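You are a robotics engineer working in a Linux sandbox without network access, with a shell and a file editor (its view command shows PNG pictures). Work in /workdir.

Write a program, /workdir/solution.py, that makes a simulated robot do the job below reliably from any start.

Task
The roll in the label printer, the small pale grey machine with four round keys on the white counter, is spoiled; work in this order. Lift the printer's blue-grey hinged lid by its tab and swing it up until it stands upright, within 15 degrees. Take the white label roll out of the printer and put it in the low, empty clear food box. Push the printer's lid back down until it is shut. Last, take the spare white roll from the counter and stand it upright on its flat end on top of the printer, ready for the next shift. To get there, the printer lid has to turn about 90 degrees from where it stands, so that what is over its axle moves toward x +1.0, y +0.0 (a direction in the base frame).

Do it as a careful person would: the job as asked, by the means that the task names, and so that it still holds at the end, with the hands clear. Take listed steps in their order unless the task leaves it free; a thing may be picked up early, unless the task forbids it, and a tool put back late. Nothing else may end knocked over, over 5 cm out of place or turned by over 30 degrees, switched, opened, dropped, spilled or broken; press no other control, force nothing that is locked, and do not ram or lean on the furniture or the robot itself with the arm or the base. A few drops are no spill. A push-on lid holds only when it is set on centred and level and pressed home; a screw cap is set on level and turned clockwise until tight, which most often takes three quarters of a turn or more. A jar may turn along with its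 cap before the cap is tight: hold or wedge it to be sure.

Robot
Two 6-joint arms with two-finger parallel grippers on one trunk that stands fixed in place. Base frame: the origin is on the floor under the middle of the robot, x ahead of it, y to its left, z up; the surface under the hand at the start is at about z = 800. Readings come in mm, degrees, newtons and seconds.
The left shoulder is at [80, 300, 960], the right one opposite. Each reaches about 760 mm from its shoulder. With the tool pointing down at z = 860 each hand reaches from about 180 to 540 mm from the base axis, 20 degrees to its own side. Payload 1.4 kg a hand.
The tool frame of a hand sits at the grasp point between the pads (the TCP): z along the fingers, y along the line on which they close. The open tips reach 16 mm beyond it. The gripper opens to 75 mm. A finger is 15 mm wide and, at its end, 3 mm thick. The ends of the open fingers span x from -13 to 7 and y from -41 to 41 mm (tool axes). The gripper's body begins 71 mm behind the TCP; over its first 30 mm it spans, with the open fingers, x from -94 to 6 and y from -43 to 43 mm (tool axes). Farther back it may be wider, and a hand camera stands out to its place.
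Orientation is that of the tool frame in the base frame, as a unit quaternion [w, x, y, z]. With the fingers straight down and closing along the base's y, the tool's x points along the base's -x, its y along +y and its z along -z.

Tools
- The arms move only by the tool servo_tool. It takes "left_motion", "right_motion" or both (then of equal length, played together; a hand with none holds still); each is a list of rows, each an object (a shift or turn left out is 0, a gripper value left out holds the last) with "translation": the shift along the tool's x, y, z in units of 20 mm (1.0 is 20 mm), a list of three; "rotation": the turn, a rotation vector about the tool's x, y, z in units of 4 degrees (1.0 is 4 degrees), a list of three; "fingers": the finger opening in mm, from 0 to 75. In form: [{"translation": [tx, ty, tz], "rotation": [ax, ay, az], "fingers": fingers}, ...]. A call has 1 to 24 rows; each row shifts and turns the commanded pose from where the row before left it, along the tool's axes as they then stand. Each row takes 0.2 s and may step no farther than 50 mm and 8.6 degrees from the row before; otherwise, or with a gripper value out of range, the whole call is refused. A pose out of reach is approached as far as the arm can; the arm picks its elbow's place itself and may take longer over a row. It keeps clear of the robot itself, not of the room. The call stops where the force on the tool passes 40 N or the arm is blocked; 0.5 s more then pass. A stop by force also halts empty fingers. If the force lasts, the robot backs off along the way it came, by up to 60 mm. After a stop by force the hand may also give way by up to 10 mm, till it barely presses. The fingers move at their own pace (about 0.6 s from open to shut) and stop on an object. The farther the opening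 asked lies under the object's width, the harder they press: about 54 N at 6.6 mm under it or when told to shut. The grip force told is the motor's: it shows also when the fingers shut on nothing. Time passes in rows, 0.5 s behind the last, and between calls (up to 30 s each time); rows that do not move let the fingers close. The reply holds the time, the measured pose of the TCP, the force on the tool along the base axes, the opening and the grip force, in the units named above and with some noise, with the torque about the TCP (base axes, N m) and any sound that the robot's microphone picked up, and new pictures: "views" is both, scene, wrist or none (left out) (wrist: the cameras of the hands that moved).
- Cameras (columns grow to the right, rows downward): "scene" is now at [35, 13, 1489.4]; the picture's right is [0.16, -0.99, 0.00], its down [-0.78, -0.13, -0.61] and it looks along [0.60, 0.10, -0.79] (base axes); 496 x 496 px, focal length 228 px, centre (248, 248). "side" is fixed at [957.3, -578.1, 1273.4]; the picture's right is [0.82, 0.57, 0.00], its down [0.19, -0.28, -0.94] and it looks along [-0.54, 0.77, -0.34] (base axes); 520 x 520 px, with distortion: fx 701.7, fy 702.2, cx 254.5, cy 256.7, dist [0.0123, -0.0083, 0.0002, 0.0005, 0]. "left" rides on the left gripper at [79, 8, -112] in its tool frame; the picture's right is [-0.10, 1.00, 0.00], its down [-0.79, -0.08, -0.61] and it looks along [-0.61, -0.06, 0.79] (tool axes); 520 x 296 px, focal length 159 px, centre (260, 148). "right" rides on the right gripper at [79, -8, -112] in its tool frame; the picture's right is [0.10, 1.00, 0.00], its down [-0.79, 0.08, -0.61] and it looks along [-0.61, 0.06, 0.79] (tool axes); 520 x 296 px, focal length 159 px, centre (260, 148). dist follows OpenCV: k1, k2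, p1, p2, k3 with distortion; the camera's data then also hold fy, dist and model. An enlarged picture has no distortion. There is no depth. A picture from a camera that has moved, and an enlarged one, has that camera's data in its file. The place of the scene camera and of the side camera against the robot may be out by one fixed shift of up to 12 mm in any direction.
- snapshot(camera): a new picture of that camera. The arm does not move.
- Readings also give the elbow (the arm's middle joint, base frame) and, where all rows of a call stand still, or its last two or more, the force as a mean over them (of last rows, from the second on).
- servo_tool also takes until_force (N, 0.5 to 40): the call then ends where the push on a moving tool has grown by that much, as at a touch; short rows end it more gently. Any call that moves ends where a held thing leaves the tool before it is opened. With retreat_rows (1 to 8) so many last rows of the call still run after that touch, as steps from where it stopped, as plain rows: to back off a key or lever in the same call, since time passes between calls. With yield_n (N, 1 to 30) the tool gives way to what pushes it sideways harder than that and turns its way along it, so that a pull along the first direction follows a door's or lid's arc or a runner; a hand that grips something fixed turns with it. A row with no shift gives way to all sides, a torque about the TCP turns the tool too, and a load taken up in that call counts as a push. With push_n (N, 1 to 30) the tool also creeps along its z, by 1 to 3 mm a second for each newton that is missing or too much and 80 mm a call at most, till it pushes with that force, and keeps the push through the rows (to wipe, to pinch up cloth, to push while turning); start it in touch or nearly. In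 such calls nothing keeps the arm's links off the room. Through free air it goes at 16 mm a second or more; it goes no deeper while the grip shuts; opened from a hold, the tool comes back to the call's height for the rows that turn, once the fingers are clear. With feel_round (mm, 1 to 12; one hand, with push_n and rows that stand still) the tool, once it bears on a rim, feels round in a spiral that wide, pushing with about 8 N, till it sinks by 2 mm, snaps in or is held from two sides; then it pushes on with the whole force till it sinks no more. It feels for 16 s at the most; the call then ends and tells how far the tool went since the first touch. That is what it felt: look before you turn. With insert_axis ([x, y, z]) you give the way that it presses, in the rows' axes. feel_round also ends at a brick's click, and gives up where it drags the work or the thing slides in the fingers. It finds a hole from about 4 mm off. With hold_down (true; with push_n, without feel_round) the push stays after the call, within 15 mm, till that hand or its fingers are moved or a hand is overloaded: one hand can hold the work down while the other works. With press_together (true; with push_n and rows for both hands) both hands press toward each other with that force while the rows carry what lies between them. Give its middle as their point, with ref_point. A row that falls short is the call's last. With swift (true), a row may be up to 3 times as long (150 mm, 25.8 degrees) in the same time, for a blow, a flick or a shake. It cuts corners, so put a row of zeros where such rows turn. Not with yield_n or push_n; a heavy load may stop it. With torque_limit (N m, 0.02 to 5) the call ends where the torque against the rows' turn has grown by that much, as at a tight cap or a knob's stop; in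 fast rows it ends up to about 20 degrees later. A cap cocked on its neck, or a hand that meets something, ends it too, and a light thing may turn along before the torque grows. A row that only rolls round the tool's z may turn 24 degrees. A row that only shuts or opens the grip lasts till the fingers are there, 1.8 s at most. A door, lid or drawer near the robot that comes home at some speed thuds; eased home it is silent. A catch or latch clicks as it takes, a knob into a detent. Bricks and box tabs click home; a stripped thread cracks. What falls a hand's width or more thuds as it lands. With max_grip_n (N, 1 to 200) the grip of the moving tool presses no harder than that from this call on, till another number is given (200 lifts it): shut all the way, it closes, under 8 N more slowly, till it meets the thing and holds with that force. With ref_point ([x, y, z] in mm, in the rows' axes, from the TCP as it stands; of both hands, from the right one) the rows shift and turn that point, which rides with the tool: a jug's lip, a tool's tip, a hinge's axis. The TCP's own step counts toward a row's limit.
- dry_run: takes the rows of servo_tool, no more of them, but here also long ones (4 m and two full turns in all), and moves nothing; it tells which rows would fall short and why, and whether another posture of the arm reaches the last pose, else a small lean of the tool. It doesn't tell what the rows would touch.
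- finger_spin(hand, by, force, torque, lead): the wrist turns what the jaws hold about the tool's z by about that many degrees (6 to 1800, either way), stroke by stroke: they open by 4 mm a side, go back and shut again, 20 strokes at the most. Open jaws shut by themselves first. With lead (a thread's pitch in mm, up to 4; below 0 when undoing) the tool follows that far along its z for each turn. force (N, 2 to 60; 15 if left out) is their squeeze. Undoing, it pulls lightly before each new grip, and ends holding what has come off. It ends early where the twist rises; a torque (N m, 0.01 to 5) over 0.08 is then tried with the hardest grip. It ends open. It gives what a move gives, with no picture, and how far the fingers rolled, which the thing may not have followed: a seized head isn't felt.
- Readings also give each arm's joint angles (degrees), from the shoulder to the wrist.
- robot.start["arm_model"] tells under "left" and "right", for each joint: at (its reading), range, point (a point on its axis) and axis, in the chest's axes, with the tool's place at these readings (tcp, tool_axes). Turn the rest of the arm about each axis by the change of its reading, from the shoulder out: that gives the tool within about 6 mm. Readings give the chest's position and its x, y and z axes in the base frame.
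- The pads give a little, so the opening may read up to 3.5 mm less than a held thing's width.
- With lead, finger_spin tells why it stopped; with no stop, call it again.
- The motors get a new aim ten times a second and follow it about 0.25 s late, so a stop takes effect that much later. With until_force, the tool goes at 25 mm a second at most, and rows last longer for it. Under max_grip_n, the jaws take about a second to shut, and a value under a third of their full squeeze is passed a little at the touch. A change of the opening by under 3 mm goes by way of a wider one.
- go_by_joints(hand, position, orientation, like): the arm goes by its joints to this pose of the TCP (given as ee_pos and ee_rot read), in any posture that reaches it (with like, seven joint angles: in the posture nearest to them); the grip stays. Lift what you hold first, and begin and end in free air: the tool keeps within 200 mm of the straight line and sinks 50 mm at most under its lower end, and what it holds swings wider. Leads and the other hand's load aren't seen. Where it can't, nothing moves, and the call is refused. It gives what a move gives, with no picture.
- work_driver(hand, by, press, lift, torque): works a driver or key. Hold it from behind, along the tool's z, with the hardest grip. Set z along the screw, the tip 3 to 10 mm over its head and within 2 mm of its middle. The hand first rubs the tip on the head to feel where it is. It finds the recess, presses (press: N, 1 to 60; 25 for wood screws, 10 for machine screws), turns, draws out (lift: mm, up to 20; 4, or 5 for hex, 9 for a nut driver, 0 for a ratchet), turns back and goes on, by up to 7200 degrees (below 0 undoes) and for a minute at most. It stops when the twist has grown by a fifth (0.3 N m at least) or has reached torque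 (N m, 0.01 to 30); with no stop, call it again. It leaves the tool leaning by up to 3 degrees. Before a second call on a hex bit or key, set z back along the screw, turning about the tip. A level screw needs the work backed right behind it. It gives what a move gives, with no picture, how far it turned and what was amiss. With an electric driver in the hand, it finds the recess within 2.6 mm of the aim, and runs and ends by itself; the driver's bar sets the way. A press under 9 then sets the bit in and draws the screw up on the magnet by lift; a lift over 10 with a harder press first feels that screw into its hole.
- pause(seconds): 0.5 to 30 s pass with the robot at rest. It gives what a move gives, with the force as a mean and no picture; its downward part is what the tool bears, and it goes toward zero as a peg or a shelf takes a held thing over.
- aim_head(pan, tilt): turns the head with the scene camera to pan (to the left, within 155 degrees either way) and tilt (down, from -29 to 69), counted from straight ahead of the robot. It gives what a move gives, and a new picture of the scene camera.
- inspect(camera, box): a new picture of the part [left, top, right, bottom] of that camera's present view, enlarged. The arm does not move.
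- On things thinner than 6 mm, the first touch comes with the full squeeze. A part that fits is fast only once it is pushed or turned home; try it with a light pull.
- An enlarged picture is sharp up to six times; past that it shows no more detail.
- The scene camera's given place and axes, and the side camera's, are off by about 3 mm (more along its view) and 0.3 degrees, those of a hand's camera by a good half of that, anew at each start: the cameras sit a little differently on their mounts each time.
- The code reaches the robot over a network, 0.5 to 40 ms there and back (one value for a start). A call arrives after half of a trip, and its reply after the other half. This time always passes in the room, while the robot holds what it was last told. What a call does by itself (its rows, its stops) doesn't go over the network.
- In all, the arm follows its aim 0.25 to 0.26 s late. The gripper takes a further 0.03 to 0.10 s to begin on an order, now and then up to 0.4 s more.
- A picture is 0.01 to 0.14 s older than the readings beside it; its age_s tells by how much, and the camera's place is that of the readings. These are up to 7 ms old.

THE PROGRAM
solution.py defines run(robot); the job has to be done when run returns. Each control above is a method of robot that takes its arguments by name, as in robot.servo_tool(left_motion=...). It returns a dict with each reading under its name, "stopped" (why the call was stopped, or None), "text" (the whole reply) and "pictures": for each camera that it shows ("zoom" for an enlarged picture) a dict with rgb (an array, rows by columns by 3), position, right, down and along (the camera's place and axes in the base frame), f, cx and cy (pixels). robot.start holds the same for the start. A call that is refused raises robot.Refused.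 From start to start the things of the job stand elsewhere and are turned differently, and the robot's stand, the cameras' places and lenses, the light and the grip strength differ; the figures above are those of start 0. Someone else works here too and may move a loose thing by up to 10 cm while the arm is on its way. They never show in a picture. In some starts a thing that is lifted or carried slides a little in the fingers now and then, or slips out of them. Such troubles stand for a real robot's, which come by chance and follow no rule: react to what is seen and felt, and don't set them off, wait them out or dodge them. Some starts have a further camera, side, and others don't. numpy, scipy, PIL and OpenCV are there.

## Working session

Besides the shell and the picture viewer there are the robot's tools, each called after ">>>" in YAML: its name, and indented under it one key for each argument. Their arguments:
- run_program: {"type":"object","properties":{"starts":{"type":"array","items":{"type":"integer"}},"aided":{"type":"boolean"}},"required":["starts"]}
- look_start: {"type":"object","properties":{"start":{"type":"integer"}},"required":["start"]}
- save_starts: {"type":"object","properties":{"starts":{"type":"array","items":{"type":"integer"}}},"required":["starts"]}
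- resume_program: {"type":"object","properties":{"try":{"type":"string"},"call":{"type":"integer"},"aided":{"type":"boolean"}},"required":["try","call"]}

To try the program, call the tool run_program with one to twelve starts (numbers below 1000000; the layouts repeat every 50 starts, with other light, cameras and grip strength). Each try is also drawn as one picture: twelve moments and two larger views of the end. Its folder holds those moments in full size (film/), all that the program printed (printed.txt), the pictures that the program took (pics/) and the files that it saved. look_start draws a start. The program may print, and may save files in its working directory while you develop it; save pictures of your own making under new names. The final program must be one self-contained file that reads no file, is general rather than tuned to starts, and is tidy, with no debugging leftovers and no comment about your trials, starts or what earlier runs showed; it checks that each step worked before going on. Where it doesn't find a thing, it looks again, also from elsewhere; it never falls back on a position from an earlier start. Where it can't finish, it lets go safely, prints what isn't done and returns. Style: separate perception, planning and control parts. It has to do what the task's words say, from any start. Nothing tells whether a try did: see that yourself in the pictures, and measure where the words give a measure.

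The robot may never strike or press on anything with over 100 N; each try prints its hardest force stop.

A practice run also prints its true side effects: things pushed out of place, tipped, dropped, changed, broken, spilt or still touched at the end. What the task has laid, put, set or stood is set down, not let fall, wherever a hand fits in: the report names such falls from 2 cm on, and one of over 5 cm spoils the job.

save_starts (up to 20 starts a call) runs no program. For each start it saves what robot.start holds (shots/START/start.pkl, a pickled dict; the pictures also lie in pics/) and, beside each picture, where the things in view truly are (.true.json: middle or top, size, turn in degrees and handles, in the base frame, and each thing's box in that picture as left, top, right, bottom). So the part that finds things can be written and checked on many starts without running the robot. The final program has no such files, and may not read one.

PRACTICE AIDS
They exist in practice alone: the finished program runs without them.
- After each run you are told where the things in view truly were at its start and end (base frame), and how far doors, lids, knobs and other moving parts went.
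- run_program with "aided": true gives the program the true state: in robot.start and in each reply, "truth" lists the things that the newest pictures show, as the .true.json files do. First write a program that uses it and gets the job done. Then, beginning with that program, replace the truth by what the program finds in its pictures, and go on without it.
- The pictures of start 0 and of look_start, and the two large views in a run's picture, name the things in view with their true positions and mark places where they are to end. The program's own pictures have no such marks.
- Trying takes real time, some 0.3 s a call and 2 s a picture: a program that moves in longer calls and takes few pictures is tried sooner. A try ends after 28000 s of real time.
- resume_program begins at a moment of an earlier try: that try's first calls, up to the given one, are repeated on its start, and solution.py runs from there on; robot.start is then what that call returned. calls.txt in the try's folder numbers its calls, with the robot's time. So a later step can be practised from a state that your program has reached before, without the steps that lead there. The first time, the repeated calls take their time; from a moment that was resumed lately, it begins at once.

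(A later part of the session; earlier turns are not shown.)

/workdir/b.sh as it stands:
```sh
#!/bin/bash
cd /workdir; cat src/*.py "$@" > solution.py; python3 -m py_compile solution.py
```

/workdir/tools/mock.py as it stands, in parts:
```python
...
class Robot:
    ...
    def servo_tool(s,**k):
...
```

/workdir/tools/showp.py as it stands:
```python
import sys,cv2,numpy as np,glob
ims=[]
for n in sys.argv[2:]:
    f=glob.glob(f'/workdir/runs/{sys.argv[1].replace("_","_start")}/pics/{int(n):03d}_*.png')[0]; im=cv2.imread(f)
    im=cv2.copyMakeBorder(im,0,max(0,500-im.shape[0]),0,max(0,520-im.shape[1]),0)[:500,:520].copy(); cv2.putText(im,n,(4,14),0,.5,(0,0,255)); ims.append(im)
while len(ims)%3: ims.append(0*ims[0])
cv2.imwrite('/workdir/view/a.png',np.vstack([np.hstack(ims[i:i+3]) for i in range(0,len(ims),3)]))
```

View /workdir/runs/039_start1134/film.png

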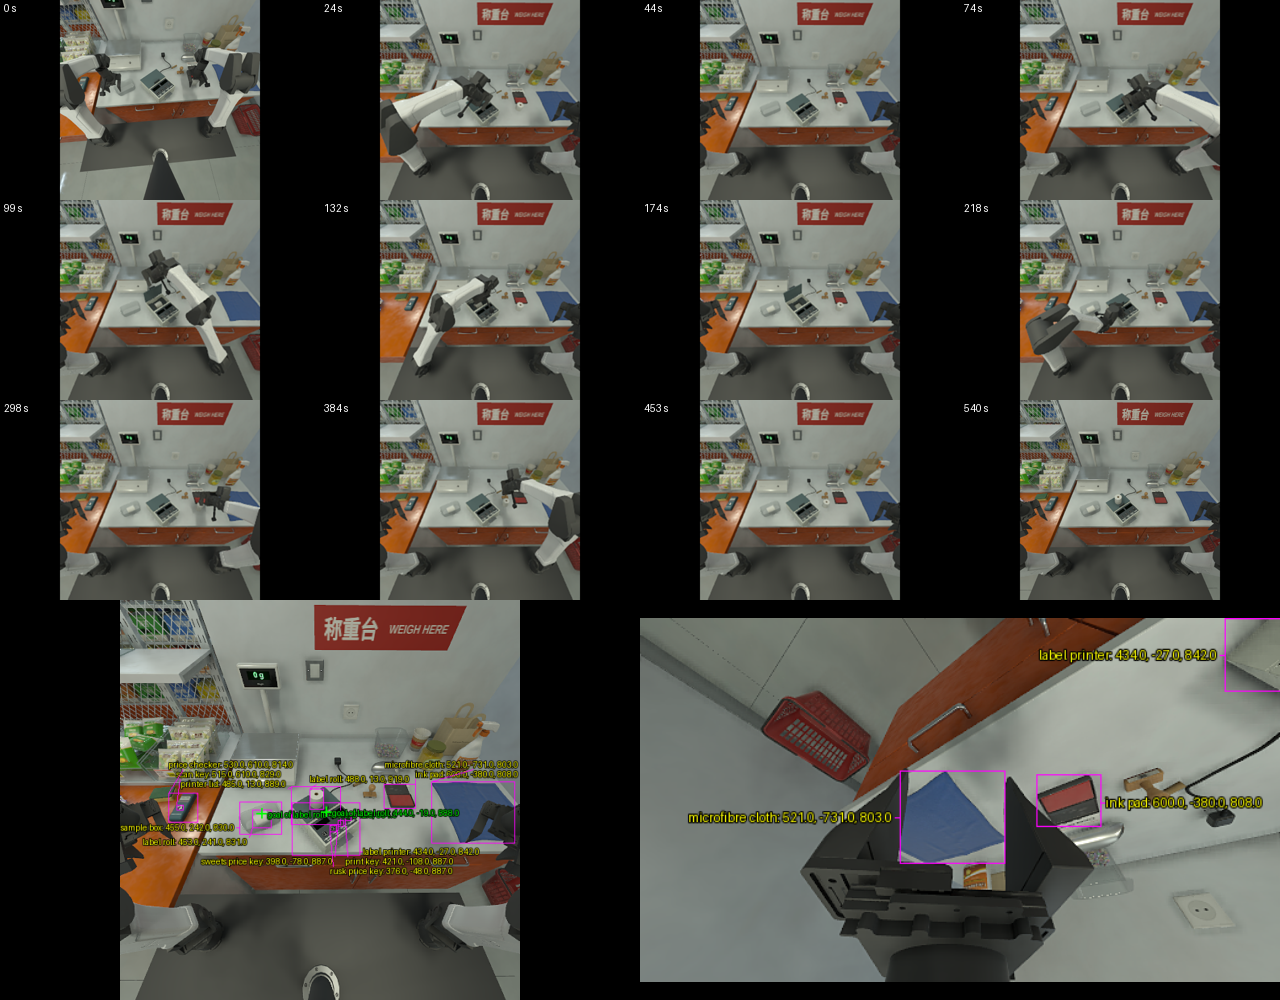

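```bash
cd /workdir && python3 tools/showp.py 039_1134 139 155 173 189 211 228 246 262 279; sed -n 495,660p src/50_job.py
```

```text
        if len(cords):
            return [partial(plan_disentangle, cords, opening) for opening in (OPEN, NARROW)]
        return [partial(plan_pick, SIDE_GRIP)]

    def choose_pick(self, name, planners, spot):
        """The easiest way to take a roll to a spot."""
        roll, picks = self.rolls[name], []
        for arm in self.nearest_first(roll.p, spot.frame.p):
            for planner in planners:
                picks.append(Pick(arm, planner, *planner(arm.model, roll, self.things(name), spot)))
                if picks[-1].plan.strain < EASY and picks[-1].plan.cost < 2:
                    return picks[-1]
        return min(picks, key=lambda pick: pick.plan.cost)

    def free_spot(self, sides, roll):
        things = self.loose_things() + printer_solids(self.printer)
        return spot_on_counter(self.chart, things, sides, roll.p, is_upright(roll))

    def carry_roll(self, name, spot, put):
        """Take a roll to a spot, or else to a place on the counter from where the next try can."""
        roll = self.rolls[name]
        planners = self.planners_for(roll, spot)
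        pick = self.choose_pick(name, planners, spot)
        if pick.plan.strain >= self.daring:
            self.draw_chart()
            aside = self.free_spot(SIDES, roll)
            easier = self.choose_pick(name, planners + [partial(plan_pick, END_GRIP)] * (not is_upright(roll)), aside)
            if easier.plan.strain < pick.plan.strain:
                pick, spot, put = easier, aside, self.put_aside
        self.daring = max(EASY, self.daring - 0.15)
        feasible(pick.plan)
        if in_bay(self.printer, roll.p):
            way, hold = self.approach_bay(name, pick, spot)
        else:
            way, hold = self.approach_roll(name, pick)
        arm = pick.arm
        arm.set_fingers(pick.opening)
        arm.enter(way)
        arm.grip(ROLL_GRIP, hold.width)
        arm.hold, self.last_place = squared(hold), foot_of(self.rolls.pop(name))
        arm.leave()
        put(arm)

    def approach_bay(self, name, pick, spot):
        """Bring the hand over the roll in the printer. Returns the way down and the hold."""
        printer = self.sight_printer(pick.arm, pick.plan.legs[0][-1].R)
        roll = printer * self.printer.inverse() * self.rolls[name]
        plan, hold, _ = pick.planner(pick.arm.model, roll, self.things(name, printer), spot, pick.plan.values)
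        self.travel(pick.arm, feasible(plan).legs[0][0])
        self.confirm_printer()
        return plan.legs[0], hold

    def approach_roll(self, name, pick):
        """Bring the hand over a loose roll and see that it is still there. Returns the way down and the hold."""
        roll, way = self.rolls[name], pick.plan.legs[0]
        self.travel(pick.arm, way[0])
        seen = self.sight_roll(pick.arm, roll)
        if seen is None:
            self.park(pick.arm)
            self.find_roll(name, [(foot_of(roll), 110)])
            if not same_place(self.rolls[name], roll, 2):
                raise Trouble(f"the {name} roll is not where it was")
            self.travel(pick.arm, way[0])
        return [pose.shifted(((seen or roll).p - roll.p) * vec(1, 1, 0)) for pose in way], pick.hold

    def way_down(self, arm, spot):
        if not arm.holds(arm.hold.width):
            raise Trouble("the roll has slipped out")
        return feasible(plan_place(arm.model, spot, arm.hold, self.things())).legs[1]

    def set_down(self, arm, spot):
        way = self.way_down(arm, spot)
        self.travel(arm, way[0])
        self.last_place = foot_of(way[-1] * arm.hold.roll)
        arm.enter(way[:-1] + [way[-1].shifted(-3 * Z)], touch=True)
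        arm.set_fingers(arm.hold.width + 14)
        arm.hold = None
        arm.leave()

    def put_aside(self, arm):
        """Set the held roll on the counter, if possible where both arms reach it."""
        shared, own = (self.free_spot(sides, arm.aim * arm.hold.roll) for sides in (SIDES, [arm.side]))
        self.set_down(arm, shared if plan_place(arm.model, shared, arm.hold, self.things()).strain < 1 else own)
        self.daring = 1.0

    def put_in_box(self, arm, upright):
        """Look at the box from above it. Where the hand isn't sure of it, the head looks too."""
        for _ in range(4):
            expected = self.box
            self.travel(arm, self.way_down(arm, spot_in_box(expected, upright))[0])
            seen = self.sight_box(arm)
            is_near = seen.score > KNOWN and seen.pose.gap(expected)[0] < 18
            if seen.score > (EXPECTED if is_near else SURE):
                self.box, is_there = on_counter(seen.pose), is_near
            else:
                self.park(arm)
                self.find_box()
                is_there = same_place(self.box, expected, 0)
            if is_there:
                self.box = on_counter(seen.pose) if is_near else self.box
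                return self.set_down(arm, spot_in_box(self.box, upright))
        raise Trouble("the box does not stay in its place")

    def put_on_lid(self, arm):
        self.travel(arm, self.way_down(arm, spot_on_lid(self.printer))[0])
        self.look_past_roll(arm)
        self.confirm_printer()
        self.set_down(arm, spot_on_lid(self.printer))

    def find_again(self, name):
        self.find_printer()
        self.find_box()
        self.find_roll(name, [(self.last_place, 70)])
        self.last_place = foot_of(self.rolls[name])
        return self.rolls[name]

    def discard_old_roll(self):
        def carry():
            upright = is_upright(self.rolls["old"])
            self.carry_roll("old", spot_in_box(self.box, upright), lambda arm: self.put_in_box(arm, upright))

        def is_in_box():
            roll = self.find_again("old")
            return over_box(self.box, roll.p)

        self.find_box()
        self.rolls["old"] = self.printer * CRADLE
        self.last_place = foot_of(self.rolls["old"])
        self.achieve(carry, is_in_box, tries=8)

    def stand_spare_roll(self):
        def carry():
            self.carry_roll("spare", spot_on_lid(self.printer), self.put_on_lid)

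        def stands_on_lid():
            roll = self.find_again("spare")
            return is_upright(roll) and over_printer(self.printer, roll.p, start=BAY_START + 10)

        self.last_place, self.daring = foot_of(self.rolls["spare"]), HARD
        self.find_again("spare")
        self.achieve(carry, stands_on_lid, tries=8)


def run(robot):
    job = Job(robot)
    steps = [("finding the things", job.prepare), ("bringing the bay within reach", job.bring_bay_within_reach),
             ("opening the lid", job.open_lid), ("putting the old roll in the box", job.discard_old_roll),
             ("shutting the lid", job.shut_lid), ("leaving the printer in its place", job.put_printer_back),
             ("standing the spare roll on the printer", job.stand_spare_roll)]
    for k, (_, step) in enumerate(steps):
        try:
            step()
        except Exception as trouble:
            print(f"Stopped: {trouble}. Not done: {'; '.join(name for name, _ in steps[k:])}.")
            job.let_go()
            return
    print("Done.")
```

View /workdir/view/a.png

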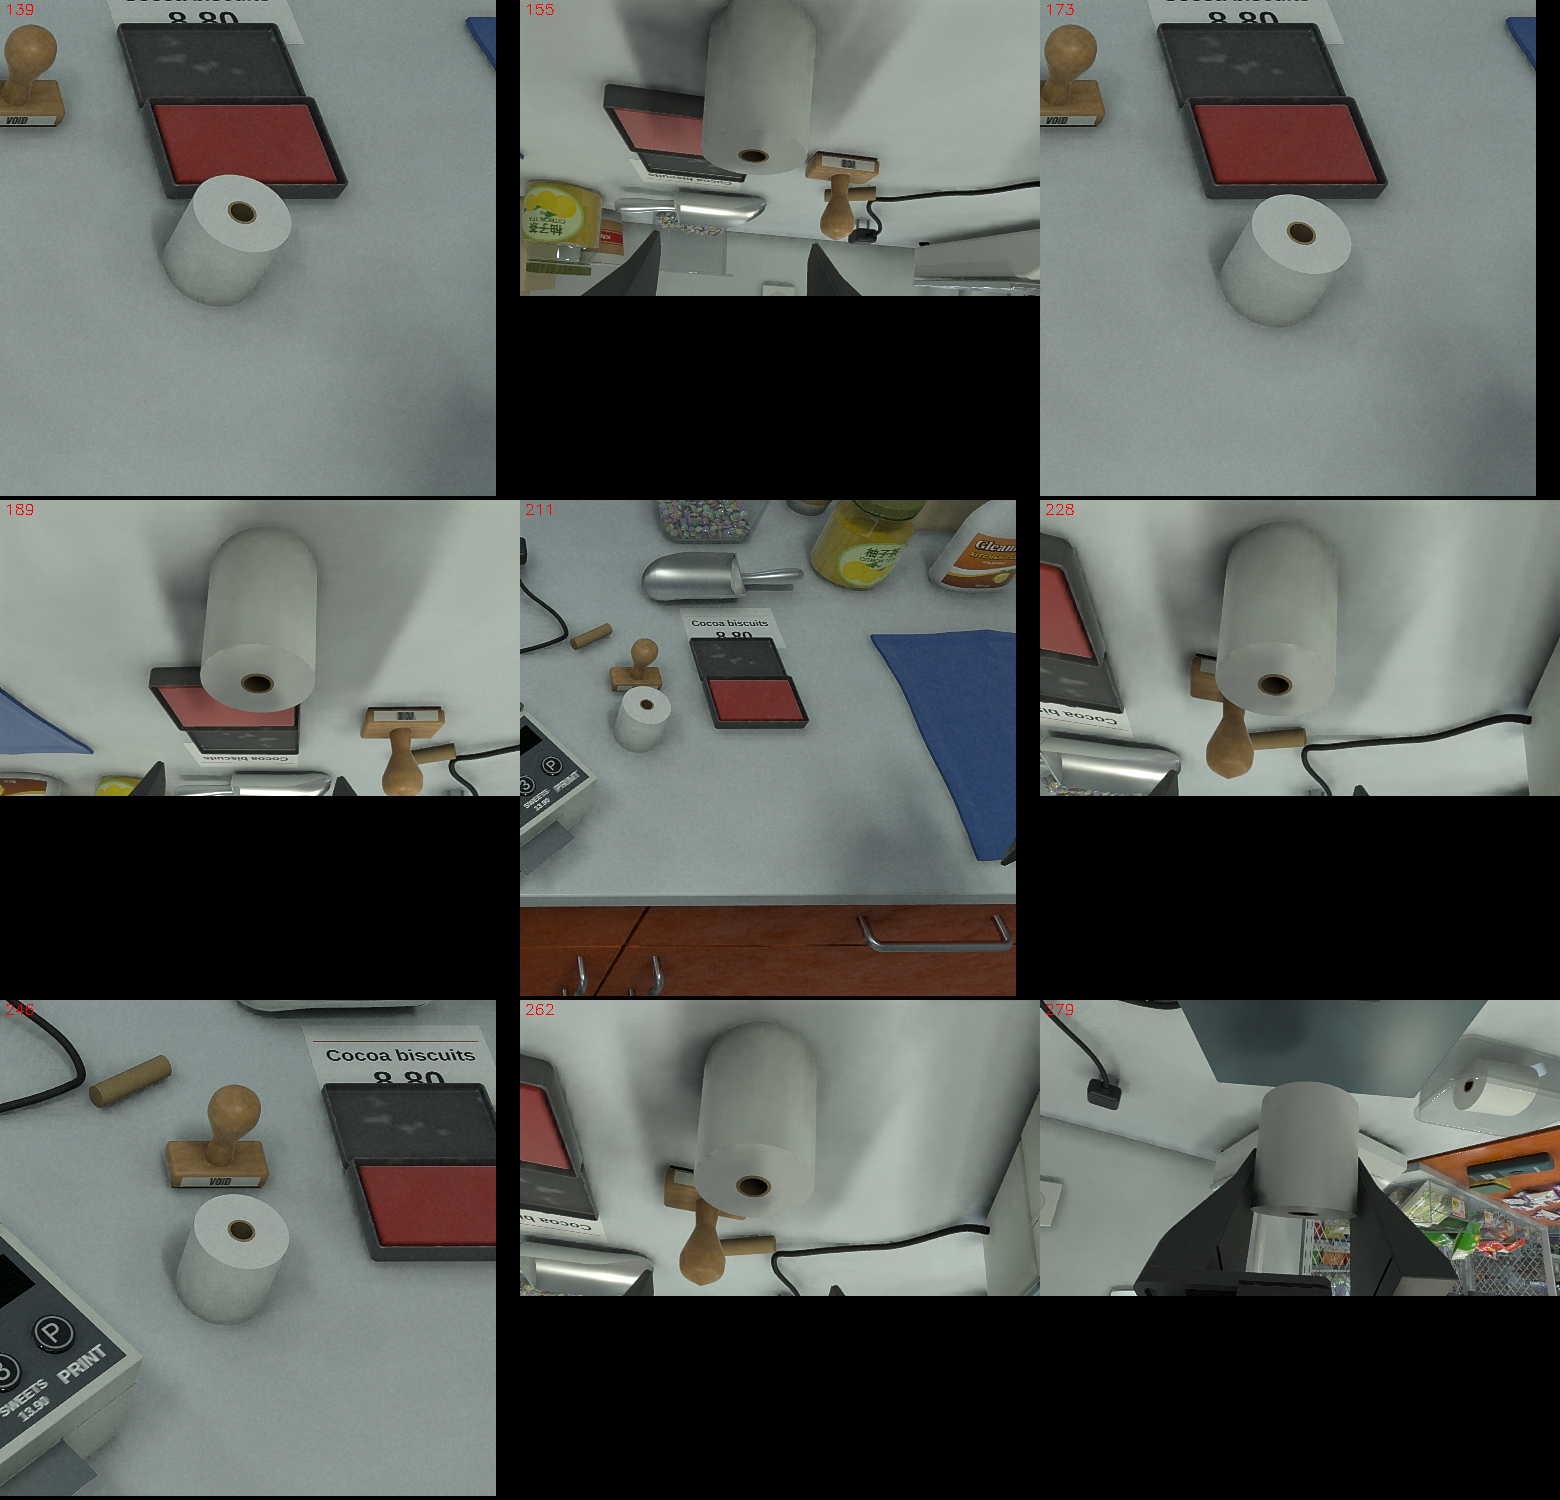

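```bash
cd /workdir && sed -n 1,200p src/40_ctl.py; sed -n 1,60p src/31_rolls.py; grep -n "ROLL_GRIP" src/*.py | head -3; ls dev | head -50
```

```text
# ======================================================================================
# Control
# ======================================================================================

ROW_SHIFT, ROW_TURN, ROWS_PER_CALL = 20.0, 4.0, 24
FREE_STEP, CARRY_STEP, NEAR_STEP, FINE_STEP = 30.0, 18.0, 8.0, 4.0
MOST_LEAD = vec(4, 4, 4, 15, 6, 4)
HEAD_TILT = 52.0


def spread_out(start, waypoints, step):
    """Poses along straight lines through the waypoints, no farther apart than a step."""
    poses = []
    for end in waypoints:
        distance, angle = start.gap(end)
        count = max(1, math.ceil(max(distance / step, angle / min(7.0, 1.0 + step / 4))))
        poses += [start.toward(end, k / count) for k in range(1, count + 1)]
        start = end
    return poses


class Head:
    """The scene camera."""

    def __init__(self, robot):
        self.robot, self.correction, self.picture, self.pan = robot, WORLD, None, None

    def aim(self, pan):
        if pan != self.pan:
            self.pan, self.picture = pan, self.robot.aim_head(pan=pan, tilt=HEAD_TILT)["pictures"]["scene"]

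    def look(self, points):
        """An enlarged picture of these points."""
        box = View(self.picture, self.correction).box_around(points)
        return View(self.robot.inspect(camera="scene", box=box)["pictures"]["zoom"], self.correction)


class Arm:
    """Moves one arm through world poses and keeps its latest readings."""

    def __init__(self, robot, side):
        self.robot, self.side, self.model = robot, side, ArmModel(side)
        self.reply = robot.start
        self.first_reading = self.reading()
        self.command = self.reading()       # the servo's own aim, in the readings' frame
        self.aim = self.pose()              # where the tool should be, in the world
        self.trim = np.zeros(3)             # lead of the command that makes up for friction
        self.opening = OPEN
        self.hold = None                    # how it holds a roll
        self.way_out = []                   # poses that lead back to free air

    def value(self, name):
        return self.reply[f"{self.side}_{name}"]

    def reading(self):
        w, x, y, z = self.value("ee_rot")
        return Pose(vec(*self.value("ee_pos")), Rotation.from_quat([x, y, z, w]).as_matrix())

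    def pose(self):
        return self.model.to_world(self.reading())

    def width(self):
        return self.value("grip_width")

    def holds(self, width):
        return -4.5 < self.width() - width < 2.5

    def _send(self, commands, fingers=None, **options):
        """Run commanded poses, one a row. Returns why the arm stopped, if it did."""
        for first in range(0, len(commands), ROWS_PER_CALL):
            rows = []
            for command in commands[first:first + ROWS_PER_CALL]:
                step = self.command.inverse() * command
                rows.append({"translation": (step.p / ROW_SHIFT).tolist(),
                             "rotation": (rotvec_of(step.R) / ROW_TURN).tolist()})
                if fingers is not None:
                    rows[-1]["fingers"] = float(fingers)
                self.command = command
            self.reply = self.robot.servo_tool(**{f"{self.side}_motion": rows}, **options)
            if self.reply["stopped"] or "out of reach" in self.reply["text"]:
                self.command, self.aim, self.trim = self.reading(), self.pose(), np.zeros(3)
                return self.reply["stopped"] or "out of reach"
        return None

    def follow(self, waypoints, step=FREE_STEP, **options):
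        """Move through world poses. Returns why the arm stopped early, if it did."""
        targets = [within_reach(self.side, self.model.to_reading(pose).shifted(self.trim)) for pose in waypoints]
        self.aim = waypoints[-1]
        return self._send(spread_out(self.command, targets, step), **options)

    def move(self, waypoints, step=FREE_STEP, **options):
        """Move through world poses where nothing should be in the way."""
        stopped = self.follow(waypoints, step, **options)
        if stopped:
            raise Trouble(f"the {self.side} arm was stopped: {stopped}")

    def settle(self, tolerance=1.8, tries=2):
        """Lead the command until the soft joints have brought the tool to its aim."""
        for _ in range(tries):
            miss = self.aim.p - self.pose().p
            if np.linalg.norm(miss) < tolerance:
                break
            self.trim = np.clip(self.trim + miss, -10, 10)
            self.move([self.aim, self.aim], FINE_STEP)

    def enter(self, way, touch=False):
        """Follow a way into a tight place, correcting as it goes, but not once it is in touch."""
        for k, pose in enumerate(way[1:], 1):
            self.way_out = way[:k][::-1]
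            self.move([pose], NEAR_STEP)
            if k < len(way) - 1 or not touch:
                self.settle(tries=2 if k == len(way) - 2 else 1)

    def leave(self):
        way, self.way_out, self.trim = self.way_out, self.way_out[-1:], np.zeros(3)
        if way:
            self.move(way, NEAR_STEP)
        self.way_out = []

    def haul(self, waypoints):
        """Take a load through poses, then lead each joint by as much as it lags, up to a limit."""
        self.move(waypoints, FINE_STEP)
        goal, lead = self.model.joints(self.aim)[0], np.zeros(6)
        for _ in range(4):
            if self.pose().gap(waypoints[-1])[0] < 5:
                break
            lead = np.clip(lead + 0.8 * (goal - inverse(self.side, self.reading())[0]), -MOST_LEAD, MOST_LEAD)
            led = within_reach(self.side, forward(self.side, goal + lead))
            if self._send(spread_out(self.command, [led], FINE_STEP)):
                break

    def relax(self):
        """Stop pushing against whatever the hand touches."""
        self.trim = np.zeros(3)
        self.move([self.pose()], FINE_STEP)

    def set_fingers(self, opening, rows=4, **options):
        if opening != self.opening:
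            self.opening = opening
            self._send([self.command] * rows, opening, **options)

    def grip(self, force, width):
        """Shut the fingers with a limited force on something of a known width."""
        self.set_fingers(0.0, 7, max_grip_n=force)
        if not self.holds(width):
            raise Trouble(f"the {self.side} hand closed to {self.width():.0f} mm instead of {width:.0f} mm")

    def learn(self, in_tool, in_world, covariance):
        self.model.learn(self.reading(), in_tool, in_world, covariance)
        self.aim = self.model.to_world(self.command.shifted(-self.trim))

    def look(self, points):
        """An enlarged picture of these points by the hand camera, with the hand masked."""
        self._send([self.command] * 2)
        tool = self.pose()
        box = View(self.robot.start["pictures"][self.side], tool * self.first_reading.inverse()).box_around(points)
        view = View(self.robot.inspect(camera=self.side, box=box)["pictures"]["zoom"], tool * self.reading().inverse())
        for solid in hand_solids(self.width()):
            view.hide(tool.carry(solid))
        return view


# ---- The rolls ----

# The roll's frame in the tool, its width there, how poor the hold is, and how near to none at all.
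Hold = namedtuple("Hold", "roll width poorness strain")
# A kind of hold as a function of some values, the bounds of these, and the opening to approach with.
Grip = namedtuple("Grip", "hold bounds opening")
# A place for a roll: a frame on the surface, how far off it the roll may be, whether it is to stand,
# and from how high it is lowered.
Spot = namedtuple("Spot", "frame slack upright height")


def end_grip(depth, forward, skew, twist):
    """A roll held by its flat ends."""
    roll = Pose(points_of(forward, 0, depth), about(X, skew) @ about(Z, twist) @ facing(Y, Z))
    poorness = (depth / 38) ** 4 + (forward / 25) ** 2 + (skew / 18) ** 2 + (twist / 18) ** 2
    overlap = FINGER_TIP - depth + ROLL_RADIUS * np.cos(np.radians(skew)) - ROLL_LENGTH / 2 * abs(roll.R[..., 2, 2])
    return Hold(roll, ROLL_LENGTH, poorness, lack(overlap - 6.5, 6))


def side_grip(lean, along, ahead=0.0):
    """A roll held across its diameter, with its axis leaning away from the fingers."""
    axes = about(Y, lean)
    roll = Pose(vec(-3, 0, 0) + apply(axes, points_of(-ahead, 0, along)), facing(axes[..., 2], Z))
    poorness = ((along - 8 * axes[..., 2, 2]) / 30) ** 2 + ((lean - 38) / 110) ** 2 + (ahead / 7) ** 2
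    return Hold(roll, 2 * ROLL_RADIUS, poorness, lack(ROLL_LENGTH / 2 - abs(along), 5))


def squared(hold):
    """The pads square up a roll that they take by its ends."""
    return hold._replace(roll=Pose(hold.roll.p, facing(Y, Z))) if hold.width == ROLL_LENGTH else hold


NARROW = 2 * ROLL_RADIUS + 10               # an opening that just passes the roll
END_GRIP = Grip(end_grip, [(2, 29), (-8, 8), (-9, 9), (-10, 10)], OPEN)
SIDE_GRIP = Grip(side_grip, [(10, 170), (-16, 16)], OPEN)
SKEWED_GRIP = Grip(end_grip, [(2, 29), (-8, 8), (-30, 30), (-20, 20)], OPEN)
NARROW_GRIP = Grip(side_grip, [(10, 170), (-26, 26), (-4, 9)], NARROW)
WAY_BOUNDS = [(-1, 1), (-120, 120), (0, 1.5)]
PICK_HEIGHT = 80.0


def way_to(side, roll, hold, length, flip, spin, slant):
    """A straight way down to the pose in which the tool has this hold of the roll."""
    outward = unit((roll.p - arm_foot(side)) * vec(1, 1, 0))
    axis = roll.R[..., 2] * np.where(flip > 0, 1, -1)[..., None]
    tool = Pose(roll.p, facing(axis, outward - Z) @ about(Z, spin)) * hold.roll.inverse()
    return drawn_back(tool, length * unit(Z - slant[..., None] * tool.R[..., 2]))


def oddness(spin, slant):
    return (spin / 200) ** 2 + (slant / 3) ** 2


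def leg_around(roll, way, opening, around):
    """A way on which the open fingers pass the roll."""
    return Leg(way, opening, around + [roll_solid(roll, min(7, (opening - 2 * ROLL_RADIUS) / 2))])


def pick_leg(side, roll, hold, opening, around, *way):
    return leg_around(roll, way_to(side, roll, hold, PICK_HEIGHT, *way), opening, around)
src/50_job.py:237:TAB_GRIP, DRAG_GRIP, ROLL_GRIP = 12.0, 45.0, 40.0       # newtons
src/50_job.py:533:        arm.grip(ROLL_GRIP, hold.width)
base.py
drop.py
e1.py
e2.py
e3.py
e4.py
e5.py
e6.py
e7.py
e8.py
force_slide.py
kin.py
solution_026.py
solution_027.py
solution_029.py
solution_030.py
solution_032.py
solution_037.py
spare_only.py
trace.py
vis.py
xlib.py
```

```bash
cd /workdir && cat > solution.py <<'EOF'
import numpy as np
from scipy.spatial.transform import Rotation
def run(robot):
    r = robot.start
    def show(tag, r):
        t = [x for x in (r.get("truth") or []) if "label roll" in str(x.get("name"))]
        print(tag, r["time_s"], r["right_ee_pos"], r["right_grip_width"], r["right_grasp_force"], r["stopped"], [(x.get("middle"), x.get("turn")) for x in t])
    show("start", r)
    print(r["text"][:1200])
    w,x,y,z = r["right_ee_rot"]; R = Rotation.from_quat([x,y,z,w]).as_matrix()
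    print(R.round(2))
    up = R.T @ np.array([0,0,1.0])
    for k in range(10):
        r = robot.servo_tool(right_motion=[{"translation": (up*5/20).tolist()}]*2, views="wrist")
        show(k, r)
        if r["stopped"]: 
            print(r["text"][:800]); break
EOF
```

```text
(no output)
```

>>> resume_program:
  try: "039_start1134"
  call: 136
  aided: true

```text
start 1134: the program ran to its end; ended at 318 s after 8 calls; force stops 0; side effects: none; picture: runs/040_start1134/film.png
truly, at the start (base frame, mm): printer lid middle [485.0, 13.0, 889.0], turned to -0.0 degrees (shut 0.0, open 105.0); sample box middle [455.0, 242.0, 830.0], turned 117.0 degrees; label roll middle [478.0, -339.0, 829.0], turned -174.0 degrees; label printer middle [434.0, -27.0, 842.0], turned -52.0 degrees; print key middle [421.0, -108.0, 887.0], slid to -0.0 (shut 0.0, open 2.0); ink pad middle [600.0, -380.0, 808.0], turned -90.0 degrees; rubber stamp middle [600.0, -240.0, 839.0], turned -90.0 degrees; sweets price key middle [398.0, -78.0, 887.0], slid to -0.0 (shut 0.0, open 2.0); rusk price key middle [376.0, -48.0, 887.0], slid to -0.0 (shut 0.0, open 2.0); biscuit price key middle [353.0, -18.0, 887.0], slid to -0.0 (shut 0.0, open 2.0); empty roll core middle [675.0, -195.0, 808.0], turned -150.0 degrees; shop scale tare button middle [696.0, 210.0, 864.0], slid to -0.0 (shut 0.0, open 2.0); old price card middle [697.0, -390.0, 800.0], turned -90.0 degrees; left counter drawer middle [520.0, 110.0, 645.0], slid to 0.0 (shut 0.0, open 380.0); scan key middle [515.0, 610.0, 829.0], slid to -0.0 (shut 0.0, open 2.0); label printer cord middle [672.0, -102.0, 813.0]
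truly, at the end (base frame, mm): printer lid middle [485.0, 13.0, 889.0], turned to -0.0 degrees (shut 0.0, open 105.0); label roll middle [453.0, 241.0, 831.0], turned 33.0 degrees; sample box middle [455.0, 242.0, 830.0], turned 117.0 degrees; label roll middle [478.0, -343.0, 829.0], turned -173.0 degrees; label printer middle [434.0, -27.0, 842.0], turned -52.0 degrees; ink pad middle [600.0, -380.0, 808.0], turned -90.0 degrees; rubber stamp middle [600.0, -240.0, 839.0], turned -90.0 degrees; print key middle [421.0, -108.0, 887.0], slid to -0.0 (shut 0.0, open 2.0); old price card middle [697.0, -390.0, 800.0], turned -90.0 degrees; empty roll core middle [675.0, -195.0, 808.0], turned -150.0 degrees; sweets price key middle [398.0, -78.0, 887.0], slid to -0.0 (shut 0.0, open 2.0); rusk price key middle [376.0, -48.0, 887.0], slid to -0.0 (shut 0.0, open 2.0); sweets scoop middle [770.0, -390.0, 821.0], turned -90.0 degrees; label printer cord middle [672.0, -102.0, 813.0]; biscuit price key middle [353.0, -18.0, 887.0], slid to -0.0 (shut 0.0, open 2.0); right counter drawer middle [520.0, -570.0, 645.0], slid to 0.0 (shut 0.0, open 380.0)
truly, parts that move: printer lid turns from 0 (shut) to 105 (open) degrees: -0 at the start, -0 to 92.2 on the way, -0 at the end; print key slides from 0 (shut) to 2 (open) mm: -0 at the start, -0 to -0 on the way, -0 at the end; sweets price key slides from 0 (shut) to 2 (open) mm: -0 at the start, -0 to -0 on the way, -0 at the end; rusk price key slides from 0 (shut) to 2 (open) mm: -0 at the start, -0 to -0 on the way, -0 at the end; biscuit price key slides from 0 (shut) to 2 (open) mm: -0 at the start, -0 to -0 on the way, -0 at the end; shop scale tare button slides from 0 (shut) to 2 (open) mm: -0 at the start, -0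 to -0 on the way, -0 at the end; left counter drawer slides from 0 (shut) to 380 (open) mm: 0 at the start, 0 to 0 on the way, 0 at the end; scan key slides from 0 (shut) to 2 (open) mm: -0 at the start, -0 to -0 on the way, -0 at the end
start 310.2 [476.9, -338.7, 839.7] 53.6 36.2 None [(None, None)]
time_s: 310.2
left_ee_pos: [252.5, 441.8, 1009.5]
left_ee_rot: [0.065, -0.314, 0.947, 0.023]
left_wrist_force: [0.7, -0.1, 0.4]
left_mean force: [0.69, 0.34, -0.11]
left_torque: [0.03, -0.01, -0.01]
left_grip_width: 75.0
left_grasp_force: 0.1
left_joint angles: [-36.3, -4.5, 0.0, 101.4, 75.2, 90.2, 0.4]
left_elbow: [59.1, 300.0, 1222.9]
right_ee_pos: [476.9, -338.7, 839.7]
right_ee_rot: [0.452, -0.021, 0.892, 0.01]
right_wrist_force: [0.4, -0.7, 2.4]
right_mean force: [-0.1, -0.39, 1.63]
right_torque: [0.07, 0.11, 0.01]
right_grip_width: 53.6
right_grasp_force: 36.2
right_joint angles: [-8.1, 16.2, 0.0, 138.6, -28.1, 81.3, -6.5]
right_elbow: [153.0, -313.0, 1214.0]
right joints allow a turn about the tool's z of: [130.0, -110.0]
chest position: [0.2, -0.1, 960.0]
chest axes: [[1.0, 0.0, 0.0], [0.0, 1.0, 0.0], [0.0, 0.0, 1.0]]
head pan, tilt: [-0.1, 52.0]
[[-0.59 -0.05  0.81]
 [-0.03  1.    0.04]
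 [-0.81 -0.   -0.59]]
0 311.1 [474.2, -338.0, 841.0] 53.6 35.9 None [(None, None)]
1 312.0 [466.8, -337.0, 843.5] 53.6 36.3 None [(None, None)]
2 313.0 [467.5, -337.7, 852.7] 53.6 36.6 None [(None, None)]
3 313.9 [467.3, -337.1, 863.4] 53.6 36.1 None [(None, None)]
4 314.9 [467.2, -337.2, 873.9] 53.6 35.9 None [(None, None)]
5 315.8 [467.0, -337.0, 883.4] 53.6 36.4 None [(None, None)]
6 317.2 [471.9, -338.1, 899.0] 32.5 0.0 None [(None, None)]
7 317.9 [472.1, -338.0, 899.6] 12.7 0.4 stopped in row 1 (right hand): the held thing left the tool; the commanded pose is now the measured one [(None, None)]
time_s: 317.9
left_ee_pos: [252.6, 441.8, 1009.5]
left_ee_rot: [0.065, -0.313, 0.947, 0.023]
left_wrist_force: [-0.1, 0.0, -0.7]
left_torque: [-0.02, -0.02, 0.02]
left_grip_width: 75.0
left_grasp_force: 0.0
left_joint angles: [-36.3, -4.5, 0.0, 101.4, 75.2, 90.2, 0.4]
left_elbow: [59.0, 299.9, 1223.1]
right_ee_pos: [472.1, -338.0, 899.6]
right_ee_rot: [0.443, -0.019, 0.896, 0.011]
right_wrist_force: [0.9, -1.7, -0.8]
right_torque: [0.0, -0.01, 0.09]
right_grip_width: 12.7
right_grasp_force: 0.4
right_joint angles: [-8.0, 5.0, 0.0, 133.0, -10.1, 81.5, -6.3]
right_elbow: [103.0, -306.0, 1223.1]
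right joints allow a turn about the tool's z of: [130.0, -110.0]
chest position: [0.2, -0.1, 960.0]
chest axes: [[1.0, 0.0, 0.0], [0.0, 1.0, 0.0], [0.0, 0.0, 1.0]]
head pan, tilt: [-0.1, 52.0]
stopped
```

```bash
cd /workdir && ./b.sh && cmp solution.py dev/solution_037.py && ls runs/040_start1134/pics | grep png | tr '\n' ' ' && python3 - <<'EOF'
import cv2,glob,numpy as np
fs=sorted(glob.glob('/workdir/runs/040_start1134/pics/*_right.png'))[-8:]
ims=[]
for f in fs:
    im=cv2.imread(f); cv2.putText(im,f[-13:-10],(4,14),0,.5,(0,0,255)); ims.append(im)
ims.append(0*ims[0])
cv2.imwrite('/workdir/view/a.png',np.vstack([np.hstack(ims[i:i+3]) for i in range(0,9,3)]))
EOF
```

```text
167_right.png 168_right.png 169_right.png 170_right.png 171_right.png 173_right.png 174_right.png 175_right.png 
```

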